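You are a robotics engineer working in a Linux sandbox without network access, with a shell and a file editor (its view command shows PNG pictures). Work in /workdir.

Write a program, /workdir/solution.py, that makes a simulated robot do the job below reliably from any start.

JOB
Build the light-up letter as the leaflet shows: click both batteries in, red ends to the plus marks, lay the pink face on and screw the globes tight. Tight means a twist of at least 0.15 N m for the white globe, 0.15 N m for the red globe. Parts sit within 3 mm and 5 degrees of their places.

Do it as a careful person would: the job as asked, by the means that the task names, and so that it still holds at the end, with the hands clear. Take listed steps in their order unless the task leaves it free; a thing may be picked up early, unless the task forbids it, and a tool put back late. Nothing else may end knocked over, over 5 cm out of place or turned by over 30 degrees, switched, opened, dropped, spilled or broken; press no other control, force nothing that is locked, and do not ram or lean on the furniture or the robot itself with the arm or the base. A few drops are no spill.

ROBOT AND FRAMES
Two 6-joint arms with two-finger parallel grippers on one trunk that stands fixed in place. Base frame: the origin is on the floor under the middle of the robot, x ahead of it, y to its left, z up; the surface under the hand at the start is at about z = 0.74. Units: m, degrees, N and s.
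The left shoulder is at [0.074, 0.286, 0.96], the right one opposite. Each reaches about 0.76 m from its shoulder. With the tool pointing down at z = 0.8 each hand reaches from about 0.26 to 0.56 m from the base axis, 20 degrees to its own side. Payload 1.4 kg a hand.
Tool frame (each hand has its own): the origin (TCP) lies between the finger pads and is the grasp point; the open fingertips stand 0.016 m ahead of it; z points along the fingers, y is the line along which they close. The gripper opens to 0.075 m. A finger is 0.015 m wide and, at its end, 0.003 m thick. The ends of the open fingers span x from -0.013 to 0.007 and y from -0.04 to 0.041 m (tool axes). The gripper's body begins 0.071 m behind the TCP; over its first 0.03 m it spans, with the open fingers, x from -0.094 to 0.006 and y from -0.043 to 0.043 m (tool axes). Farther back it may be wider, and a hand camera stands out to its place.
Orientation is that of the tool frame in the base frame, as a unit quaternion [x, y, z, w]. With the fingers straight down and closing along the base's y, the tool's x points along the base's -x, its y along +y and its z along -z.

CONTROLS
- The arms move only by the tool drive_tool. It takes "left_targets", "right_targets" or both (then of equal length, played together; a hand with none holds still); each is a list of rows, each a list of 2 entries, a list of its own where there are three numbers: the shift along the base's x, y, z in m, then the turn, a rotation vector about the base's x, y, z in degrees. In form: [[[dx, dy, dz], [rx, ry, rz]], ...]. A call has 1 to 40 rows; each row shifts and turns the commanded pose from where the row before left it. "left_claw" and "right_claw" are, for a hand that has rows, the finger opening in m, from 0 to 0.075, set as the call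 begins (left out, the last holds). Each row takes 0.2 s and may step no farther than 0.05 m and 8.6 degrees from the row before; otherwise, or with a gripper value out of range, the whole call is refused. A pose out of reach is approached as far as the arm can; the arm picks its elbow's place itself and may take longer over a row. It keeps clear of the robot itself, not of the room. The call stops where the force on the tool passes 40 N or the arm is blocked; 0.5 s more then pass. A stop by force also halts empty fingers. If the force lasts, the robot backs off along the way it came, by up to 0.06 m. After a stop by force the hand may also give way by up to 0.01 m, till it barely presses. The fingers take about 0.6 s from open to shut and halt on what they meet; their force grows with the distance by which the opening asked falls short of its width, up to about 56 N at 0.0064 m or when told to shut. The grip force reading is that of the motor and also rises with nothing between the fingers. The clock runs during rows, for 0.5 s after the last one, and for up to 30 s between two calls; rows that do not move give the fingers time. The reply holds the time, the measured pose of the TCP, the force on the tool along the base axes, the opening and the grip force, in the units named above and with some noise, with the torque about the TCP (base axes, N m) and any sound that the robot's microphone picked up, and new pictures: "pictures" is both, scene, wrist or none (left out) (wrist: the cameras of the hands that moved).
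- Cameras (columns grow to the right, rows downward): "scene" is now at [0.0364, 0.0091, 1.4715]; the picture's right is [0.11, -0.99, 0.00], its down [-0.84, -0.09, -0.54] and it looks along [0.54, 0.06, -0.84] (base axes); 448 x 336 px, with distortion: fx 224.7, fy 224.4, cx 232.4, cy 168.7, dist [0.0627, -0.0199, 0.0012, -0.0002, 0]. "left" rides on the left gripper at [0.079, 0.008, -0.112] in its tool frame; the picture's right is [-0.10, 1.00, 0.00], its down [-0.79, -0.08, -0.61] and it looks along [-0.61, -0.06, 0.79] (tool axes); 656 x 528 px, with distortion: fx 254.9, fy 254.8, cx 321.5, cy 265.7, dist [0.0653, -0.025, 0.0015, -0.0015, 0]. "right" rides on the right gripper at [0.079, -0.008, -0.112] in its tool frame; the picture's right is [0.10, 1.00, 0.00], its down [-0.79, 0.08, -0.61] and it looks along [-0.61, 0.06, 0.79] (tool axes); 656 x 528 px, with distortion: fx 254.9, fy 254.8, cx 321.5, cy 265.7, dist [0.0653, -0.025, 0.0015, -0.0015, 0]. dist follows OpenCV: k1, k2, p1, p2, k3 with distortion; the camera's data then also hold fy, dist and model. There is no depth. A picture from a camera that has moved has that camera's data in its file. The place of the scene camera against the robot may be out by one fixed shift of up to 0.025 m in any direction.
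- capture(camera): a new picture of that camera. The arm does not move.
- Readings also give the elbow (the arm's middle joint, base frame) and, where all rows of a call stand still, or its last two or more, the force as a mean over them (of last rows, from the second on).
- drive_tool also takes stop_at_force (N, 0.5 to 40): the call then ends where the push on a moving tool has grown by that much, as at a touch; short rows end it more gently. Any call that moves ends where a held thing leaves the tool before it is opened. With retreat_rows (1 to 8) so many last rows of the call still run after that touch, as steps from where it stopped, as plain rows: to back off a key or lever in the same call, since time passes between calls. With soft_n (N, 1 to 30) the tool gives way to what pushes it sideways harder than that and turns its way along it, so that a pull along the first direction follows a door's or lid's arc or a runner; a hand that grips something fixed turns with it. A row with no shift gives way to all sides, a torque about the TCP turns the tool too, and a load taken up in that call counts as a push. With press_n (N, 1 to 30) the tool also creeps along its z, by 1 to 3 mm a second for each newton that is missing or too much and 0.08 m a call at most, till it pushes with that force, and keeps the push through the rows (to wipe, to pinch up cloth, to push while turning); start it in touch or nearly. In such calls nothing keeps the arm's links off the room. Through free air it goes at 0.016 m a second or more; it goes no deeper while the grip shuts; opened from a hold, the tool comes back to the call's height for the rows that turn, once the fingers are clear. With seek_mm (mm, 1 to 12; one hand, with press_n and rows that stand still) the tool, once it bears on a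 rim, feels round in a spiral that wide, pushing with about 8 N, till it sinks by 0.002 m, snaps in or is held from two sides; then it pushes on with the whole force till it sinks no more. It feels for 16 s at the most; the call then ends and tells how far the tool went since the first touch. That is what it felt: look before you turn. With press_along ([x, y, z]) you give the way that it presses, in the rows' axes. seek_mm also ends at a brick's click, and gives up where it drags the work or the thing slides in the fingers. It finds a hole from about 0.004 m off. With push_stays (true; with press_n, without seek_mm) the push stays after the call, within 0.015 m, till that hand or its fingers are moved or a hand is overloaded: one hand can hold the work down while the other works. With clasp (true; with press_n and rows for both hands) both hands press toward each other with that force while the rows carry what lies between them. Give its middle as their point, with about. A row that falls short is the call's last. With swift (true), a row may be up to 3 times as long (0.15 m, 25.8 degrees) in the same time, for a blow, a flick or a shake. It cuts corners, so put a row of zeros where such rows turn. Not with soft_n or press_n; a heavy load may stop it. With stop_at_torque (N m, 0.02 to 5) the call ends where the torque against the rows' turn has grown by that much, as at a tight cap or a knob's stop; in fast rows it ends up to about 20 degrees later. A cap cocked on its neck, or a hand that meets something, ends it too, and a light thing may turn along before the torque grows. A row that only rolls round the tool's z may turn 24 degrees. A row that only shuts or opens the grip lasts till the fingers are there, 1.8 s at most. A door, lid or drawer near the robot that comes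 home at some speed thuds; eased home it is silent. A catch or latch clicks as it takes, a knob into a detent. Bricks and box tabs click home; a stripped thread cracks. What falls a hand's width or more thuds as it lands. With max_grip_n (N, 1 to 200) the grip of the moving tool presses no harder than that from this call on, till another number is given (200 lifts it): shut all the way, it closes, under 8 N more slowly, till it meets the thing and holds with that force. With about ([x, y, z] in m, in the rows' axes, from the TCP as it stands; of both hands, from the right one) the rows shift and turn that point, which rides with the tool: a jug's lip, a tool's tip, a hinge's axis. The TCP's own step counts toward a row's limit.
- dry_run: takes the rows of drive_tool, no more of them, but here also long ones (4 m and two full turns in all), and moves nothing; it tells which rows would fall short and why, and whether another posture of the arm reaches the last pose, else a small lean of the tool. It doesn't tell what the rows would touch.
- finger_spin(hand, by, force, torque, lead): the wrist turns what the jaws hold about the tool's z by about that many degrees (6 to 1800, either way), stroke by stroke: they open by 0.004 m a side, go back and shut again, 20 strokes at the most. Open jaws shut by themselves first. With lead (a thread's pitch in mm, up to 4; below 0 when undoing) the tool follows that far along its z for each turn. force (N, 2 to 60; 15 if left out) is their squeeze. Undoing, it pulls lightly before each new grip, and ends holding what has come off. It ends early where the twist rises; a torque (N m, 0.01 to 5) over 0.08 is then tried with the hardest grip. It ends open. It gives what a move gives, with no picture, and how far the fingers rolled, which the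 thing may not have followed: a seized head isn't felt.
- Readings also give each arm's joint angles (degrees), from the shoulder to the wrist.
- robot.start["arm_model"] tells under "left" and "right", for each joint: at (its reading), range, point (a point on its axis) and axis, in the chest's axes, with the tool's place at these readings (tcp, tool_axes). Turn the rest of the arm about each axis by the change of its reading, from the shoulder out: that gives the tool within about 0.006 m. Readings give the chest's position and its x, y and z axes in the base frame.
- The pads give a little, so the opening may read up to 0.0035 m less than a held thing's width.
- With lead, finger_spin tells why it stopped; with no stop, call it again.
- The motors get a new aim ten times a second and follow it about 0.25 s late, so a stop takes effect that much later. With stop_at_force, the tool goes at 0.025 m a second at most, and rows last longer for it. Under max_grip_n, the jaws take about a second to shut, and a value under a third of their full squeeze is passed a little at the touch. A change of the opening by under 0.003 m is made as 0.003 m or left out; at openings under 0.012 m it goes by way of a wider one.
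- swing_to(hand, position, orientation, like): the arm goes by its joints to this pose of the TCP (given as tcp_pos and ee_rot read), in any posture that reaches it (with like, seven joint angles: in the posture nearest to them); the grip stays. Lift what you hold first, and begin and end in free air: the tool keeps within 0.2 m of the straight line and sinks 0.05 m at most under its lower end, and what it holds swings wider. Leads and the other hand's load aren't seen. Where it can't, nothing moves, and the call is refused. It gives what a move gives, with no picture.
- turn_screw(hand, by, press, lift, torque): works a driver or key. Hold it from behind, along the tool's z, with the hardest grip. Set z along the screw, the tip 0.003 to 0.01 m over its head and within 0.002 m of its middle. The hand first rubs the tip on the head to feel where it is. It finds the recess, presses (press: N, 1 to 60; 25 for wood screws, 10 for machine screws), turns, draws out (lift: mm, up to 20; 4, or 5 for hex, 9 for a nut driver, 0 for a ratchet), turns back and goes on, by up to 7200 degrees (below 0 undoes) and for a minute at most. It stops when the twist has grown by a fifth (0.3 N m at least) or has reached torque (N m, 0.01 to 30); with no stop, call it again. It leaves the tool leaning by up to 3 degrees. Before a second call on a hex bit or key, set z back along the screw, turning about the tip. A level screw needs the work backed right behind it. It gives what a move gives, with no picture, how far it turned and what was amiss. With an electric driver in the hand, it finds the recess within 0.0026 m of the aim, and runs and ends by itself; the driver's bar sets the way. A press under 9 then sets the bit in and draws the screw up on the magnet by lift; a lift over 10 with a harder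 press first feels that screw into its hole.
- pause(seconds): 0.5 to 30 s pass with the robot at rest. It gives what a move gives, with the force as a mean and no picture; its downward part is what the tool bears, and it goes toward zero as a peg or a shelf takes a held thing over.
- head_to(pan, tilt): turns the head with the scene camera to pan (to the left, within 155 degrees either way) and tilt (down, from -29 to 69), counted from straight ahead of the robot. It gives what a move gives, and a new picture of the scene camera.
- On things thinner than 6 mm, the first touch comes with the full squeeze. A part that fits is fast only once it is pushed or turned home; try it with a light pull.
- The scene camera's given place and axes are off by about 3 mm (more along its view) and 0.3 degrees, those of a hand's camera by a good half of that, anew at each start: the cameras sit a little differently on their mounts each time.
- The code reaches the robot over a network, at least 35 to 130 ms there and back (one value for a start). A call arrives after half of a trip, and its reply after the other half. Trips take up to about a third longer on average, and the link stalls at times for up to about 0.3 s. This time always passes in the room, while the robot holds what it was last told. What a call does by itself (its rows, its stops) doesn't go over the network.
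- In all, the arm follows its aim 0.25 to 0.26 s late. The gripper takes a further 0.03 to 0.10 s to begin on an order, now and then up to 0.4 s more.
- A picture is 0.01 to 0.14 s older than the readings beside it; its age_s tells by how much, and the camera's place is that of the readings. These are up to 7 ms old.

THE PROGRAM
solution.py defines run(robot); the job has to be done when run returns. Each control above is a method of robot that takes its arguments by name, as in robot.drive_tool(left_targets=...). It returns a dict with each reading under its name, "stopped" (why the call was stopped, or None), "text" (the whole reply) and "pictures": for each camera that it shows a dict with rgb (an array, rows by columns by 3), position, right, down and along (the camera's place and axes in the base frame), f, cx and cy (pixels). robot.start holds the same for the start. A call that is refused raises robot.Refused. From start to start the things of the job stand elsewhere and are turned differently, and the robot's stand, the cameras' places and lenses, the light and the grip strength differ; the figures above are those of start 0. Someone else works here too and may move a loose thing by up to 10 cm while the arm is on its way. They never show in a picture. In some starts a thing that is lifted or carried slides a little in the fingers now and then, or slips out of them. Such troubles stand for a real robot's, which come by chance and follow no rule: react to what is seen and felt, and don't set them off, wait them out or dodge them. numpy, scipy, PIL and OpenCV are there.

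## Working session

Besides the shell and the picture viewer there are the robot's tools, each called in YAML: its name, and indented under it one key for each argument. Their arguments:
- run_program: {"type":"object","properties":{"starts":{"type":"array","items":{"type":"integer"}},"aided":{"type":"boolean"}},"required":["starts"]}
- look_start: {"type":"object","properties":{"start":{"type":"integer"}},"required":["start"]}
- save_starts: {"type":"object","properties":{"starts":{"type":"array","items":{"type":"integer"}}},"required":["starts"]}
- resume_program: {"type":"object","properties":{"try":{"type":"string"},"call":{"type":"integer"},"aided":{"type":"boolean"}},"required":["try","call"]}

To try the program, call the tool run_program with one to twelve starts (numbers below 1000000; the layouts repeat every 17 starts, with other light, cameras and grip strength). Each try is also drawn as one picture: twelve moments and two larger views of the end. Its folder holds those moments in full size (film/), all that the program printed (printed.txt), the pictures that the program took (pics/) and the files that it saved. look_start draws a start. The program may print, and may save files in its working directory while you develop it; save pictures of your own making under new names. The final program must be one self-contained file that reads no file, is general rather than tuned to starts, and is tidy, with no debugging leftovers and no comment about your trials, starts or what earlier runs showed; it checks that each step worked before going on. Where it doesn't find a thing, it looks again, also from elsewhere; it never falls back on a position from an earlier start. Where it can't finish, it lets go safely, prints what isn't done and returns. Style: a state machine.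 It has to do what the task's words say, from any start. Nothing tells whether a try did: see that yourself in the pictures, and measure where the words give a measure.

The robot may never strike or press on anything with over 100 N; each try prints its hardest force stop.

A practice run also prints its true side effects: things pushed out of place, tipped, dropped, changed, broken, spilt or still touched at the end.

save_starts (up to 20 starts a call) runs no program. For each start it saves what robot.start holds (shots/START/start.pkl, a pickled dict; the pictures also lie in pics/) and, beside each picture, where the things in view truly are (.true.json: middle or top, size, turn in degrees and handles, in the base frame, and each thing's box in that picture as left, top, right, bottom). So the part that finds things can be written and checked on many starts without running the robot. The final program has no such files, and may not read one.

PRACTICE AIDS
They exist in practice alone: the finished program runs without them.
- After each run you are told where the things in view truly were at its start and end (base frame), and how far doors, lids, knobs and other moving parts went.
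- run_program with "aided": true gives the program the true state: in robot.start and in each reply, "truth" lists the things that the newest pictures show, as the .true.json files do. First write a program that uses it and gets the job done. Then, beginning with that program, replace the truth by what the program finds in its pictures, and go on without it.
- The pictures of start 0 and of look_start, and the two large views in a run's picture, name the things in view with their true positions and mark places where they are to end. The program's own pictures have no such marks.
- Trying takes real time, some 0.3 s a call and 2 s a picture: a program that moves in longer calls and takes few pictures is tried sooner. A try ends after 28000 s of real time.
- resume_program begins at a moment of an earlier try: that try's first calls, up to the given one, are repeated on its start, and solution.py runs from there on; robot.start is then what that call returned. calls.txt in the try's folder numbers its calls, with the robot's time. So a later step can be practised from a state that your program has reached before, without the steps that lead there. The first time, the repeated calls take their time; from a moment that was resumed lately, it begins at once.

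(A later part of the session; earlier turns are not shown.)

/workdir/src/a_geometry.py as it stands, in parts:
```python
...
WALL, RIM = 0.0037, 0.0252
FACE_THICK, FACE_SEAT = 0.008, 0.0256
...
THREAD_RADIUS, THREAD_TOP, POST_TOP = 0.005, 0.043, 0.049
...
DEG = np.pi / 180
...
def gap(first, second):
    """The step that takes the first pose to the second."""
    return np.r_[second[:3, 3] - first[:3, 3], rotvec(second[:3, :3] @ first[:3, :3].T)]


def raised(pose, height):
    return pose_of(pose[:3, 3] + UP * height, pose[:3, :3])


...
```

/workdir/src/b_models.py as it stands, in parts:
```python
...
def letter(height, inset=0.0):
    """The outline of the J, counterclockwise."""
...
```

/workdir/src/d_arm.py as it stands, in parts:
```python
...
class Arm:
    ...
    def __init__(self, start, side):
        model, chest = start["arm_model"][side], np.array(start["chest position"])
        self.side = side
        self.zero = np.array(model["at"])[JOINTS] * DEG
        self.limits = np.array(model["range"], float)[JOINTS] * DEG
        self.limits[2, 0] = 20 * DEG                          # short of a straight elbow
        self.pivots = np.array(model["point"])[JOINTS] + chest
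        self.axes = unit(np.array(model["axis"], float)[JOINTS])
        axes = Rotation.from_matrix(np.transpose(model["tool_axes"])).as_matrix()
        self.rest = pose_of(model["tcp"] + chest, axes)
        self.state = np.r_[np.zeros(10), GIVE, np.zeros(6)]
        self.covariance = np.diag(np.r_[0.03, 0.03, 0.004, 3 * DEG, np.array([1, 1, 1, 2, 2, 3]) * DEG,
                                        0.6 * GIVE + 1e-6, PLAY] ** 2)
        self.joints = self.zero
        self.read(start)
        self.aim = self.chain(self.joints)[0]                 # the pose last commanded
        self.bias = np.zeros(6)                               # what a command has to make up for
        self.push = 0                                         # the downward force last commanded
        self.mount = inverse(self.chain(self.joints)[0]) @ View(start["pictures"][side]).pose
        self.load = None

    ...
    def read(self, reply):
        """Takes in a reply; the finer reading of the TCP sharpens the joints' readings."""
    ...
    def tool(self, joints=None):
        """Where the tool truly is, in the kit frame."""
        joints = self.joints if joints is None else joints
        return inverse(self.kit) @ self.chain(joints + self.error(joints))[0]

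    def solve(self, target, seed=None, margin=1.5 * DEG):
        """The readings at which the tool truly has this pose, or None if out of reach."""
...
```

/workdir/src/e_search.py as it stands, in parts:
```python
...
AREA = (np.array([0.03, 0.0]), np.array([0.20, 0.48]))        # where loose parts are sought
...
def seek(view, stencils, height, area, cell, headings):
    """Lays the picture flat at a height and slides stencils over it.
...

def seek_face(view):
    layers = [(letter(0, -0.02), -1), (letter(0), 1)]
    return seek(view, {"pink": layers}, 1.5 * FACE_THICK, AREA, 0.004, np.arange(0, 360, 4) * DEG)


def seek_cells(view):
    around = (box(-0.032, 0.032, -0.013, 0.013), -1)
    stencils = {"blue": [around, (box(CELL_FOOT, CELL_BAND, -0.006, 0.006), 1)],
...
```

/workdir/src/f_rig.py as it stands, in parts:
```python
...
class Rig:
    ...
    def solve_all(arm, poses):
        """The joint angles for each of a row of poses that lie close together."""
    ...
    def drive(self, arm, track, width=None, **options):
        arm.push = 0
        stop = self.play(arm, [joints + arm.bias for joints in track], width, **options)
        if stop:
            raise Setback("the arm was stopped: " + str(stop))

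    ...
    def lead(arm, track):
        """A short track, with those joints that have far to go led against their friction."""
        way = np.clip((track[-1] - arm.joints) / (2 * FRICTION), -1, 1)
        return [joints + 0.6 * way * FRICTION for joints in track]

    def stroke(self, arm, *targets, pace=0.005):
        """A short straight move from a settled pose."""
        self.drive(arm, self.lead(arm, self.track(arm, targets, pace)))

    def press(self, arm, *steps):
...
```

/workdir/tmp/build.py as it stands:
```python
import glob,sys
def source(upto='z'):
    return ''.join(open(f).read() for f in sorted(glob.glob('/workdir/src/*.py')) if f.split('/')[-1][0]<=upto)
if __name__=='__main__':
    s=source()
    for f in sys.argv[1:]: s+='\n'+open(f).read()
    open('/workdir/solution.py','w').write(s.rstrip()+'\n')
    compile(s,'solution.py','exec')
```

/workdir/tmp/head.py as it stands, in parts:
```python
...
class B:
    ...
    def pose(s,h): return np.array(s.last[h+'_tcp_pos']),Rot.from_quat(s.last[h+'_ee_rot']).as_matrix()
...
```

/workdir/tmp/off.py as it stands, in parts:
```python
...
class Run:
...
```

View /workdir/start0/pics/000_scene.png

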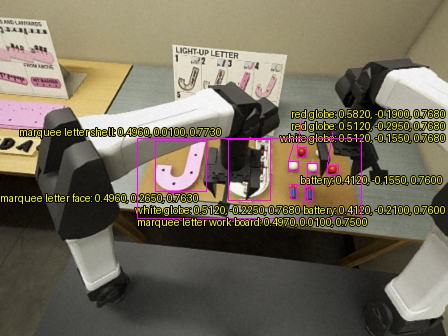

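```bash
cd /workdir; for d in runs/032_*; do awk '/^== lay_on/{f=1} /^== choose/{f=0} f&&/fit face/{print}' $d/trace.txt | cut -c1-170; done; echo; for d in runs/032_*; do awk '/^== push_home/{f=1} /^== choose/{f=0} f&&/fit cell/{print}' $d/trace.txt | sed 's/by .* at/at/' | cut -c1-100; done; echo; awk '/^== screw/{f=1} /^== choose/{f=0} f&&/fit (white|red)/{print}' runs/029_start1/trace.txt runs/029_start28/trace.txt | cut -c1-150;  awk '/^== lay_on/{f=1} /^== choose/{f=0} f&&/press/{print}' runs/032_*/trace.txt | cut -c1-150
```

```text
     fit face  194 0.93 by [-0.2 0.3 -0.9] [0.4 -0.0 0.0] at [0.3 -0.9 26.2] [0.1 -0.2 -0.0] true [-0.0 -1.0 26.0] yaw 0.0 tilt 0
     fit face  185 0.89 by [0.2 -0.2 -2.2] [0.3 0.2 -0.1] at [1.1 -0.5 26.1] [0.0 -0.2 -0.4] true [-0.0 0.0 26.0] yaw 0.0 tilt 0
     fit face  190 0.94 by [0.6 1.1 -1.0] [0.4 -0.0 0.0] at [-1.0 0.1 26.5] [-0.0 -0.2 -0.2] true [-1.0 1.0 26.0] yaw 0.0 tilt 0
     fit face  194 0.96 by [0.5 -1.5 -2.3] [0.3 -0.0 -0.1] at [1.3 -0.5 26.2] [0.2 -0.4 0.0] true [-0.0 0.0 26.0] yaw -1.0 tilt 0
     fit face  193 0.93 by [-0.2 0.2 -0.2] [0.2 -0.3 -0.1] at [-1.1 0.4 26.4] [0.1 -0.2 -0.1] true [-1.0 0.0 26.0] yaw 0.0 tilt 0
     fit face  188 0.92 by [0.8 0.6 -1.5] [0.0 -0.5 0.1] at [0.2 0.7 26.0] [0.1 -0.4 -0.1] true [1.0 1.0 26.0] yaw 0.0 tilt 0
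     fit face  180 0.91 by [0.4 -0.1 -0.2] [0.0 -0.4 -0.1] at [-0.0 0.4 26.5] [-0.0 -0.2 -0.2] true [-0.0 1.0 26.0] yaw 0.0 tilt 0
     fit face  194 0.93 by [0.0 -0.1 -1.9] [0.2 -0.2 -0.1] at [0.2 -0.3 26.5] [0.1 -0.2 -0.2] true [-0.0 0.0 26.0] yaw 0.0 tilt 0
     fit face  185 0.89 by [0.3 0.6 -1.7] [0.1 0.0 -0.1] at [0.1 -0.2 26.7] [-0.0 -0.1 -0.2] true [1.0 1.0 26.0] yaw 0.0 tilt 0
     fit face  194 0.93 by [-0.4 -0.2 -1.2] [-0.0 -0.1 -0.1] at [-0.5 0.2 26.1] [0.0 -0.2 -0.1] true [-1.0 0.0 26.0] yaw 0.0 tilt 0
     fit face  186 0.89 by [0.5 0.1 0.0] [0.2 -0.1 -0.0] at [-0.1 -0.4 26.4] [0.0 -0.2 -0.0] true [-0.0 0.0 26.0] yaw 0.0 tilt 0
     fit face  191 0.92 by [-0.2 -0.0 -0.5] [-0.1 0.0 -0.1] at [-0.0 0.5 26.8] [0.0 -0.0 -0.2] true [-0.0 1.0 26.0] yaw 0.0 tilt 0

     fit cell  51 0.86 at [119.9 -51.9 14.2] [0.7 -1.7 0.3] true [120.5 -51.0 15.0] yaw 0.0 tilt 2
     fit cell  57 0.89 at [41.0 -52.0 13.6] [0.6 -2.1 0.3] true [39.5 -52.0 15.0] yaw 0.0 tilt 2
     fit cell  58 0.91 at [120.6 -51.9 13.4] [-0.5 -5.5 0.5] true [119.5 -53.0 15.0] yaw 0.0 tilt 1
     fit cell  59 0.92 at [41.4 -51.7 12.8] [-0.4 -5.2 -0.3] true [39.5 -52.0 15.0] yaw -1.0 tilt 3
     fit cell  52 0.88 at [119.9 -52.0 14.4] [-0.4 -3.7 0.6] true [119.5 -52.0 15.0] yaw 0.0 tilt 4
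     fit cell  59 0.92 at [41.2 -51.9 13.2] [-0.6 -5.0 0.0] true [39.5 -52.0 15.0] yaw 0.0 tilt 3
     fit cell  40 0.85 at [119.1 -51.8 15.0] [-0.2 -1.5 0.5] true [119.5 -52.0 15.0] yaw 0.0 tilt 1
     fit cell  50 0.85 at [39.8 -52.1 14.7] [-0.4 -2.9 0.1] true [39.5 -52.0 15.0] yaw -1.0 tilt 1
     fit cell  54 0.89 at [120.2 -51.8 14.6] [0.1 -2.4 0.6] true [120.5 -51.0 16.0] yaw 1.0 tilt 3
     fit cell  61 0.92 at [40.8 -52.0 13.5] [0.2 -2.1 1.0] true [39.5 -52.0 15.0] yaw 0.0 tilt 3
     fit cell  58 0.91 at [120.7 -52.0 13.8] [-0.7 -2.7 0.7] true [119.5 -52.0 15.0] yaw 0.0 tilt 1
     fit cell  60 0.92 at [41.3 -51.9 13.0] [-0.2 -3.2 0.1] true [40.5 -52.0 15.0] yaw 0.0 tilt 3
     fit cell  43 0.83 at [119.4 -51.8 14.9] [-0.6 -2.4 0.6] true [120.5 -52.0 15.0] yaw 0.0 tilt 3
     fit cell  59 0.94 at [41.5 -51.8 13.0] [-0.3 -4.6 -0.2] true [40.5 -52.0 15.0] yaw 0.0 tilt 2
     fit cell  54 0.92 at [120.2 -51.9 14.3] [-0.1 -1.8 0.6] true [119.5 -52.0 15.0] yaw 0.0 tilt 3
     fit cell  59 0.91 at [41.2 -52.0 13.3] [-0.7 -1.7 -0.7] true [39.5 -52.0 15.0] yaw -1.0 tilt 1
     fit cell  53 0.91 at [120.3 -52.0 14.7] [-0.3 -4.1 0.3] true [120.5 -53.0 16.0] yaw 0.0 tilt 2
     fit cell  60 0.95 at [40.7 -52.1 13.7] [-0.0 -4.0 -0.2] true [40.5 -52.0 15.0] yaw -1.0 tilt 6
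     fit cell  49 0.89 at [120.1 -51.8 14.1] [0.3 -2.5 0.6] true [120.5 -52.0 15.0] yaw 0.0 tilt 4
     fit cell  58 0.91 at [40.8 -52.1 13.5] [0.2 -2.5 0.6] true [39.5 -52.0 15.0] yaw 0.0 tilt 3
     fit cell  44 0.86 at [119.4 -52.0 14.6] [0.5 -1.8 1.0] true [120.5 -52.0 15.0] yaw 0.0 tilt 1
     fit cell  53 0.93 at [40.8 -52.1 13.5] [-0.6 -2.6 -0.0] true [39.5 -52.0 15.0] yaw 0.0 tilt 3
     fit cell  52 0.88 at [120.2 -51.9 14.2] [-0.3 -1.8 0.7] true [119.5 -52.0 15.0] yaw 0.0 tilt 3
     fit cell  62 0.97 at [41.4 -51.9 13.2] [-0.5 -2.7 0.2] true [39.5 -52.0 15.0] yaw 0.0 tilt 4

     fit white  44 0.73 by [0.0 -0.0 -0.8] [0.0 0.0 0.0] at [160.0 -52.0 55.2]  true [160.5 -50.0 56.0] yaw -67.0 tilt 0
     fit white  52 0.87 by [1.0 -0.8 -0.8] [0.0 0.0 0.0] at [1.0 -52.8 55.2]  true [1.5 -52.0 56.0] yaw -59.0 tilt 0
     fit white  54 0.90 by [0.2 -0.3 -0.9] [0.0 0.0 0.0] at [0.2 51.7 55.1]  true [-0.5 51.0 56.0] yaw -62.0 tilt 0
     fit red  58 0.97 by [0.6 -0.1 -0.6] [0.0 0.0 0.0] at [80.6 -52.1 55.5]  true [81.5 -51.0 56.0] yaw -68.0 tilt 0
     fit red  55 0.92 by [0.2 0.1 -0.3] [0.0 0.0 0.0] at [-51.8 0.1 55.7]  true [-51.5 -1.0 56.0] yaw -50.0 tilt 0
    press 72 (1) err [-0.2 -1.3 1.0] [-0.2 -0.1 -0.1] load [-0.1 -1.3 26.0] F [ 1.5 -0.9  2.7] Mz -0.02 w 53.2 g 55
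    press 66 (1) err [0.6 0.1 2.4] [-0.3 -0.3 -0.1] load [0.7 0.0 27.2] F [-5.2  5.   4.3] Mz 0.04 w 53.2 g 57
    press 71 (1) err [-2.4 -1.0 1.2] [-0.2 0.1 -0.2] load [-2.2 -0.9 26.3] F [-6.7  7.1  2.5] Mz -0.1 w 53.2 g 56
    press 84 (1) err [0.3 -0.4 2.1] [-0.2 -0.1 0.0] load [0.3 -0.5 27.1] F [-1.3  0.5  5.3] Mz -0.1 w 53.3 g 56
    press 70 (1) err [-0.8 0.4 0.5] [-0.1 0.1 0.0] load [-0.9 0.3 25.6] F [ 0.9 -0.5  3.5] Mz 0.0 w 53.3 g 57
    press 69 (1) err [-1.6 0.5 0.2] [0.2 0.3 -0.2] load [-1.5 0.7 25.7] F [-6.   6.1  2.4] Mz -0.03 w 53.1 g 56
    press 77 (1) err [-1.0 0.3 0.8] [0.1 0.3 -0.1] load [-1.0 0.4 26.2] F [ 5.2 -4.9  3.1] Mz -0.02 w 52.9 g 58
    press 66 (1) err [-0.5 0.2 1.1] [0.1 0.0 -0.1] load [-0.5 0.3 26.4] F [-0.6  0.4  3.9] Mz -0.02 w 53.2 g 55
    press 64 (1) err [0.0 -0.3 2.8] [-0.0 -0.0 -0.1] load [0.1 -0.3 27.9] F [ 1.5 -1.3  4. ] Mz 0.04 w 53.3 g 54
    press 67 (1) err [-0.5 0.3 1.1] [0.1 0.1 0.0] load [-0.5 0.3 26.4] F [-2.1  1.2  3. ] Mz 0.03 w 53.1 g 59
    press 84 (1) err [-0.9 -0.2 0.3] [0.0 -0.0 -0.0] load [-0.9 -0.2 25.5] F [-3.9  2.3  3.9] Mz 0.1 w 53.4 g 52
    press 66 (1) err [0.1 0.9 0.5] [0.0 0.0 -0.0] load [0.1 1.0 25.8] F [-7.7  5.   3.6] Mz 0.07 w 53.2 g 57
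```

```bash
cd /workdir/tmp; cat > t40.py <<'E'
exec(open('off.py').read())
for n in ('32_108','32_101','32_103'):
    R=Run(n); last=None
    for k,v in R.views.items():
        T=[t for t in v['truth'] if 'batt' in t['name']]
        s=[(t['centre'],t['yaw'],t['tilt']) for t in T]
        if s!=last: print(n,k,s)
        last=s
print(T, R.views[min(R.views)]['truth'][:3])
E
python3 t40.py | cut -c1-260 | head -70
```

```text
32_108 3 [([0.362, -0.105, 0.76], 0.0, 0), ([0.362, -0.16, 0.76], 0.0, 0)]
32_108 24 [([0.52, 0.008, 0.837], 0.0, 11), ([0.362, -0.16, 0.76], 0.0, 0)]
32_108 26 [([0.517, 0.007, 0.787], 0.0, 8), ([0.362, -0.16, 0.76], 0.0, 0)]
32_108 31 [([0.515, 0.007, 0.765], 0.0, 2), ([0.362, -0.16, 0.76], 0.0, 0)]
32_108 42 [([0.515, 0.007, 0.765], 0.0, 2), ([0.435, 0.007, 0.834], 0.0, 12)]
32_108 44 [([0.515, 0.007, 0.765], 0.0, 2), ([0.436, 0.008, 0.788], 0.0, 12)]
32_108 49 [([0.515, 0.007, 0.765], 0.0, 2), ([0.435, 0.007, 0.764], -1.0, 6)]
32_108 68 [([0.515, 0.007, 0.765], 0.0, 2), ([0.435, 0.007, 0.764], 0.0, 6)]
32_108 94 [([0.515, 0.008, 0.765], 0.0, 2), ([0.435, 0.008, 0.764], 0.0, 6)]
32_108 132 [([0.515, 0.008, 0.765], 0.0, 2), ([0.435, 0.008, 0.764], 0.0, 5)]
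32_108 151 [([0.515, 0.007, 0.765], 0.0, 2), ([0.435, 0.008, 0.764], -1.0, 5)]
32_101 3 [([0.312, -0.205, 0.76], 0.0, 0), ([0.312, -0.26, 0.76], 0.0, 0)]
32_101 24 [([0.469, -0.092, 0.835], 0.0, 12), ([0.312, -0.26, 0.76], 0.0, 0)]
32_101 27 [([0.468, -0.092, 0.789], 0.0, 11), ([0.312, -0.26, 0.76], 0.0, 0)]
32_101 32 [([0.464, -0.093, 0.764], 0.0, 1), ([0.312, -0.26, 0.76], 0.0, 0)]
32_101 43 [([0.464, -0.093, 0.764], 0.0, 1), ([0.386, -0.092, 0.834], 0.0, 11)]
32_101 45 [([0.464, -0.093, 0.764], 0.0, 1), ([0.385, -0.093, 0.788], 0.0, 11)]
32_101 50 [([0.464, -0.093, 0.764], 0.0, 1), ([0.384, -0.092, 0.764], -1.0, 3)]
32_101 70 [([0.464, -0.093, 0.764], 0.0, 1), ([0.384, -0.093, 0.764], 0.0, 3)]
32_101 102 [([0.464, -0.093, 0.764], 0.0, 1), ([0.384, -0.092, 0.764], 0.0, 3)]
32_101 120 [([0.464, -0.093, 0.764], 0.0, 1), ([0.384, -0.093, 0.764], -1.0, 3)]
32_101 140 [([0.465, -0.092, 0.764], 0.0, 1), ([0.385, -0.091, 0.764], 0.0, 2)]
32_101 161 [([0.464, -0.093, 0.764], 0.0, 1), ([0.384, -0.092, 0.764], -1.0, 2)]
32_103 3 [([0.462, -0.205, 0.76], 0.0, 0), ([0.462, -0.26, 0.76], 0.0, 0)]
32_103 24 [([0.462, -0.205, 0.76], 0.0, 0), ([0.618, -0.093, 0.835], 0.0, 10)]
32_103 26 [([0.462, -0.205, 0.76], 0.0, 0), ([0.619, -0.092, 0.79], 0.0, 10)]
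32_103 31 [([0.462, -0.205, 0.76], 0.0, 0), ([0.614, -0.093, 0.764], 0.0, 1)]
32_103 42 [([0.536, -0.094, 0.835], 0.0, 12), ([0.607, -0.092, 0.764], -1.0, 1)]
32_103 46 [([0.531, -0.09, 0.785], -1.0, 10), ([0.607, -0.092, 0.764], -1.0, 1)]
32_103 51 [([0.527, -0.091, 0.764], -1.0, 1), ([0.607, -0.092, 0.764], -1.0, 1)]
32_103 88 [([0.527, -0.09, 0.764], -1.0, 1), ([0.607, -0.091, 0.764], -1.0, 1)]
32_103 113 [([0.527, -0.091, 0.764], -1.0, 1), ([0.607, -0.092, 0.764], -1.0, 1)]
32_103 131 [([0.527, -0.09, 0.764], -1.0, 1), ([0.607, -0.092, 0.764], -1.0, 1)]
32_103 149 [([0.527, -0.09, 0.764], -1.0, 1), ([0.607, -0.091, 0.764], -1.0, 1)]
32_103 170 [([0.526, -0.091, 0.764], -1.0, 1), ([0.606, -0.092, 0.764], -1.0, 1)]
[{'name': 'battery', 'centre': [0.526, -0.091, 0.764], 'size': [0.05, 0.014, 0.014], 'yaw': -1.0, 'tilt': 1, 'foot_top_z': [0.757, 0.772]}, {'name': 'battery', 'centre': [0.606, -0.092, 0.764], 'size': [0.05, 0.014, 0.014], 'yaw': -1.0, 'tilt': 1, 'foot_top_z'
```

```bash
cd /workdir/tmp; cat > t40.py <<'E'
exec(open('off.py').read())
for n in range(100,112):
    R=Run('32_%d'%n); v=R.views[max(R.views)]
    print(n,[(t['tilt'],round((t['foot_top_z'][1]-t['foot_top_z'][0])*1e3),t['foot_top_z'][0]) for t in v['truth'] if 'batt' in t['name']],[(t['tilt'],t['foot_top_z']) for t in v['truth'] if 'face' in t['name']])
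E
python3 t40.py | cut -c1-260 | head -70
```

```text
100 [(1, 15, 0.757), (1, 14, 0.757)] [(0, [0.775, 0.784])]
101 [(1, 15, 0.757), (2, 15, 0.757)] [(0, [0.775, 0.784])]
102 [(3, 15, 0.757), (2, 15, 0.757)] [(0, [0.775, 0.784])]
103 [(1, 15, 0.757), (1, 14, 0.757)] [(0, [0.775, 0.784])]
104 [(2, 14, 0.757), (3, 16, 0.757)] [(0, [0.775, 0.784])]
105 [(0, 15, 0.757), (1, 14, 0.757)] [(0, [0.775, 0.784])]
106 [(1, 15, 0.757), (3, 15, 0.757)] [(0, [0.775, 0.784])]
107 [(2, 14, 0.757), (0, 14, 0.757)] [(0, [0.775, 0.784])]
108 [(2, 16, 0.757), (5, 16, 0.756)] [(0, [0.775, 0.784])]
109 [(4, 15, 0.757)] [(0, [0.775, 0.784])]
110 [(0, 14, 0.757), (2, 15, 0.757)] [(0, [0.775, 0.784])]
111 [(3, 15, 0.757), (1, 14, 0.757)] [(0, [0.775, 0.784])]
```

```bash
cd /workdir; rm -rf tmp/src_v4; cp -r src tmp/src_v4; python3 - <<'E'
import re
def sub(f,a,b,c=1):
    s=open('src/'+f).read(); assert s.count(a)>=1,(f,a); open('src/'+f,'w').write(s.replace(a,b) if c==0 else s.replace(a,b,c))

# ---- rig
sub('f_rig.py','''    def stroke(self, arm, *targets, pace=0.005):
        """A short straight move from a settled pose."""
        self.drive(arm, self.lead(arm, self.track(arm, targets, pace)))
''','''    def descend(self, arm, target):
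        """Goes down from a settled pose in two legs; the second makes up for what the first has missed."""
        track = self.lead(arm, self.track(arm, [raised(target, 0.003)], 0.005))
        self.drive(arm, track)
        self.drive(arm, [track[-1] + self.solve_all(arm, [target])[0] - arm.joints])

    def lift(self, arm, height):
        """Goes straight up by this much, or as far as the arm reaches.  Tells how far it trails."""
        for rise in np.arange(height, 0, -0.004):
            target = raised(arm.tool(), rise)
            if arm.solve(target, arm.joints) is not None:
                self.drive(arm, self.lead(arm, self.track(arm, [target], 0.005)))
                return gap(arm.tool(), target)[2]
        return 0
''')
sub('d_arm.py','np.r_[0.03, 0.03, 0.004, 3 * DEG','np.r_[0.03, 0.03, 0.006, 3 * DEG')

# ---- search
sub('e_search.py','''def seek_face(view):
    layers = [(letter(0, -0.02), -1), (letter(0), 1)]
    return seek(view, {"pink": layers}, 1.5 * FACE_THICK, AREA, 0.004, np.arange(0, 360, 4) * DEG)
''','''def seek_face(view):
    """The pink letter, at whichever height suits it best: on the board, the rim or the posts."""
    layers = [(letter(0, -0.02), -1), (letter(0), 1)]
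    results = [seek(view, {"pink": layers}, under + FACE_THICK / 2, AREA, 0.004, np.arange(0, 360, 4) * DEG)
               for under in (0.008, RIM, POST_TOP)]
    return max(results, key=lambda result: result[0].max())
''')
E
grep -n "stroke(" src/*.py
```

```text
src/i_job.py:163:        self.stroke(arm, part.pose @ self.plan.grip)
src/i_job.py:173:        self.stroke(arm, raised(arm.tool(), 0.02))
src/i_job.py:201:        self.stroke(arm, raised(arm.tool(), 0.028))
src/i_job.py:221:            self.stroke(arm, raised(arm.tool(), 0.02))
src/i_job.py:231:        self.stroke(arm, raised(arm.tool(), 0.03))
src/i_job.py:262:            self.stroke(arm, tool)
src/i_job.py:281:        self.stroke(arm, raised(arm.tool(), 0.03))
```

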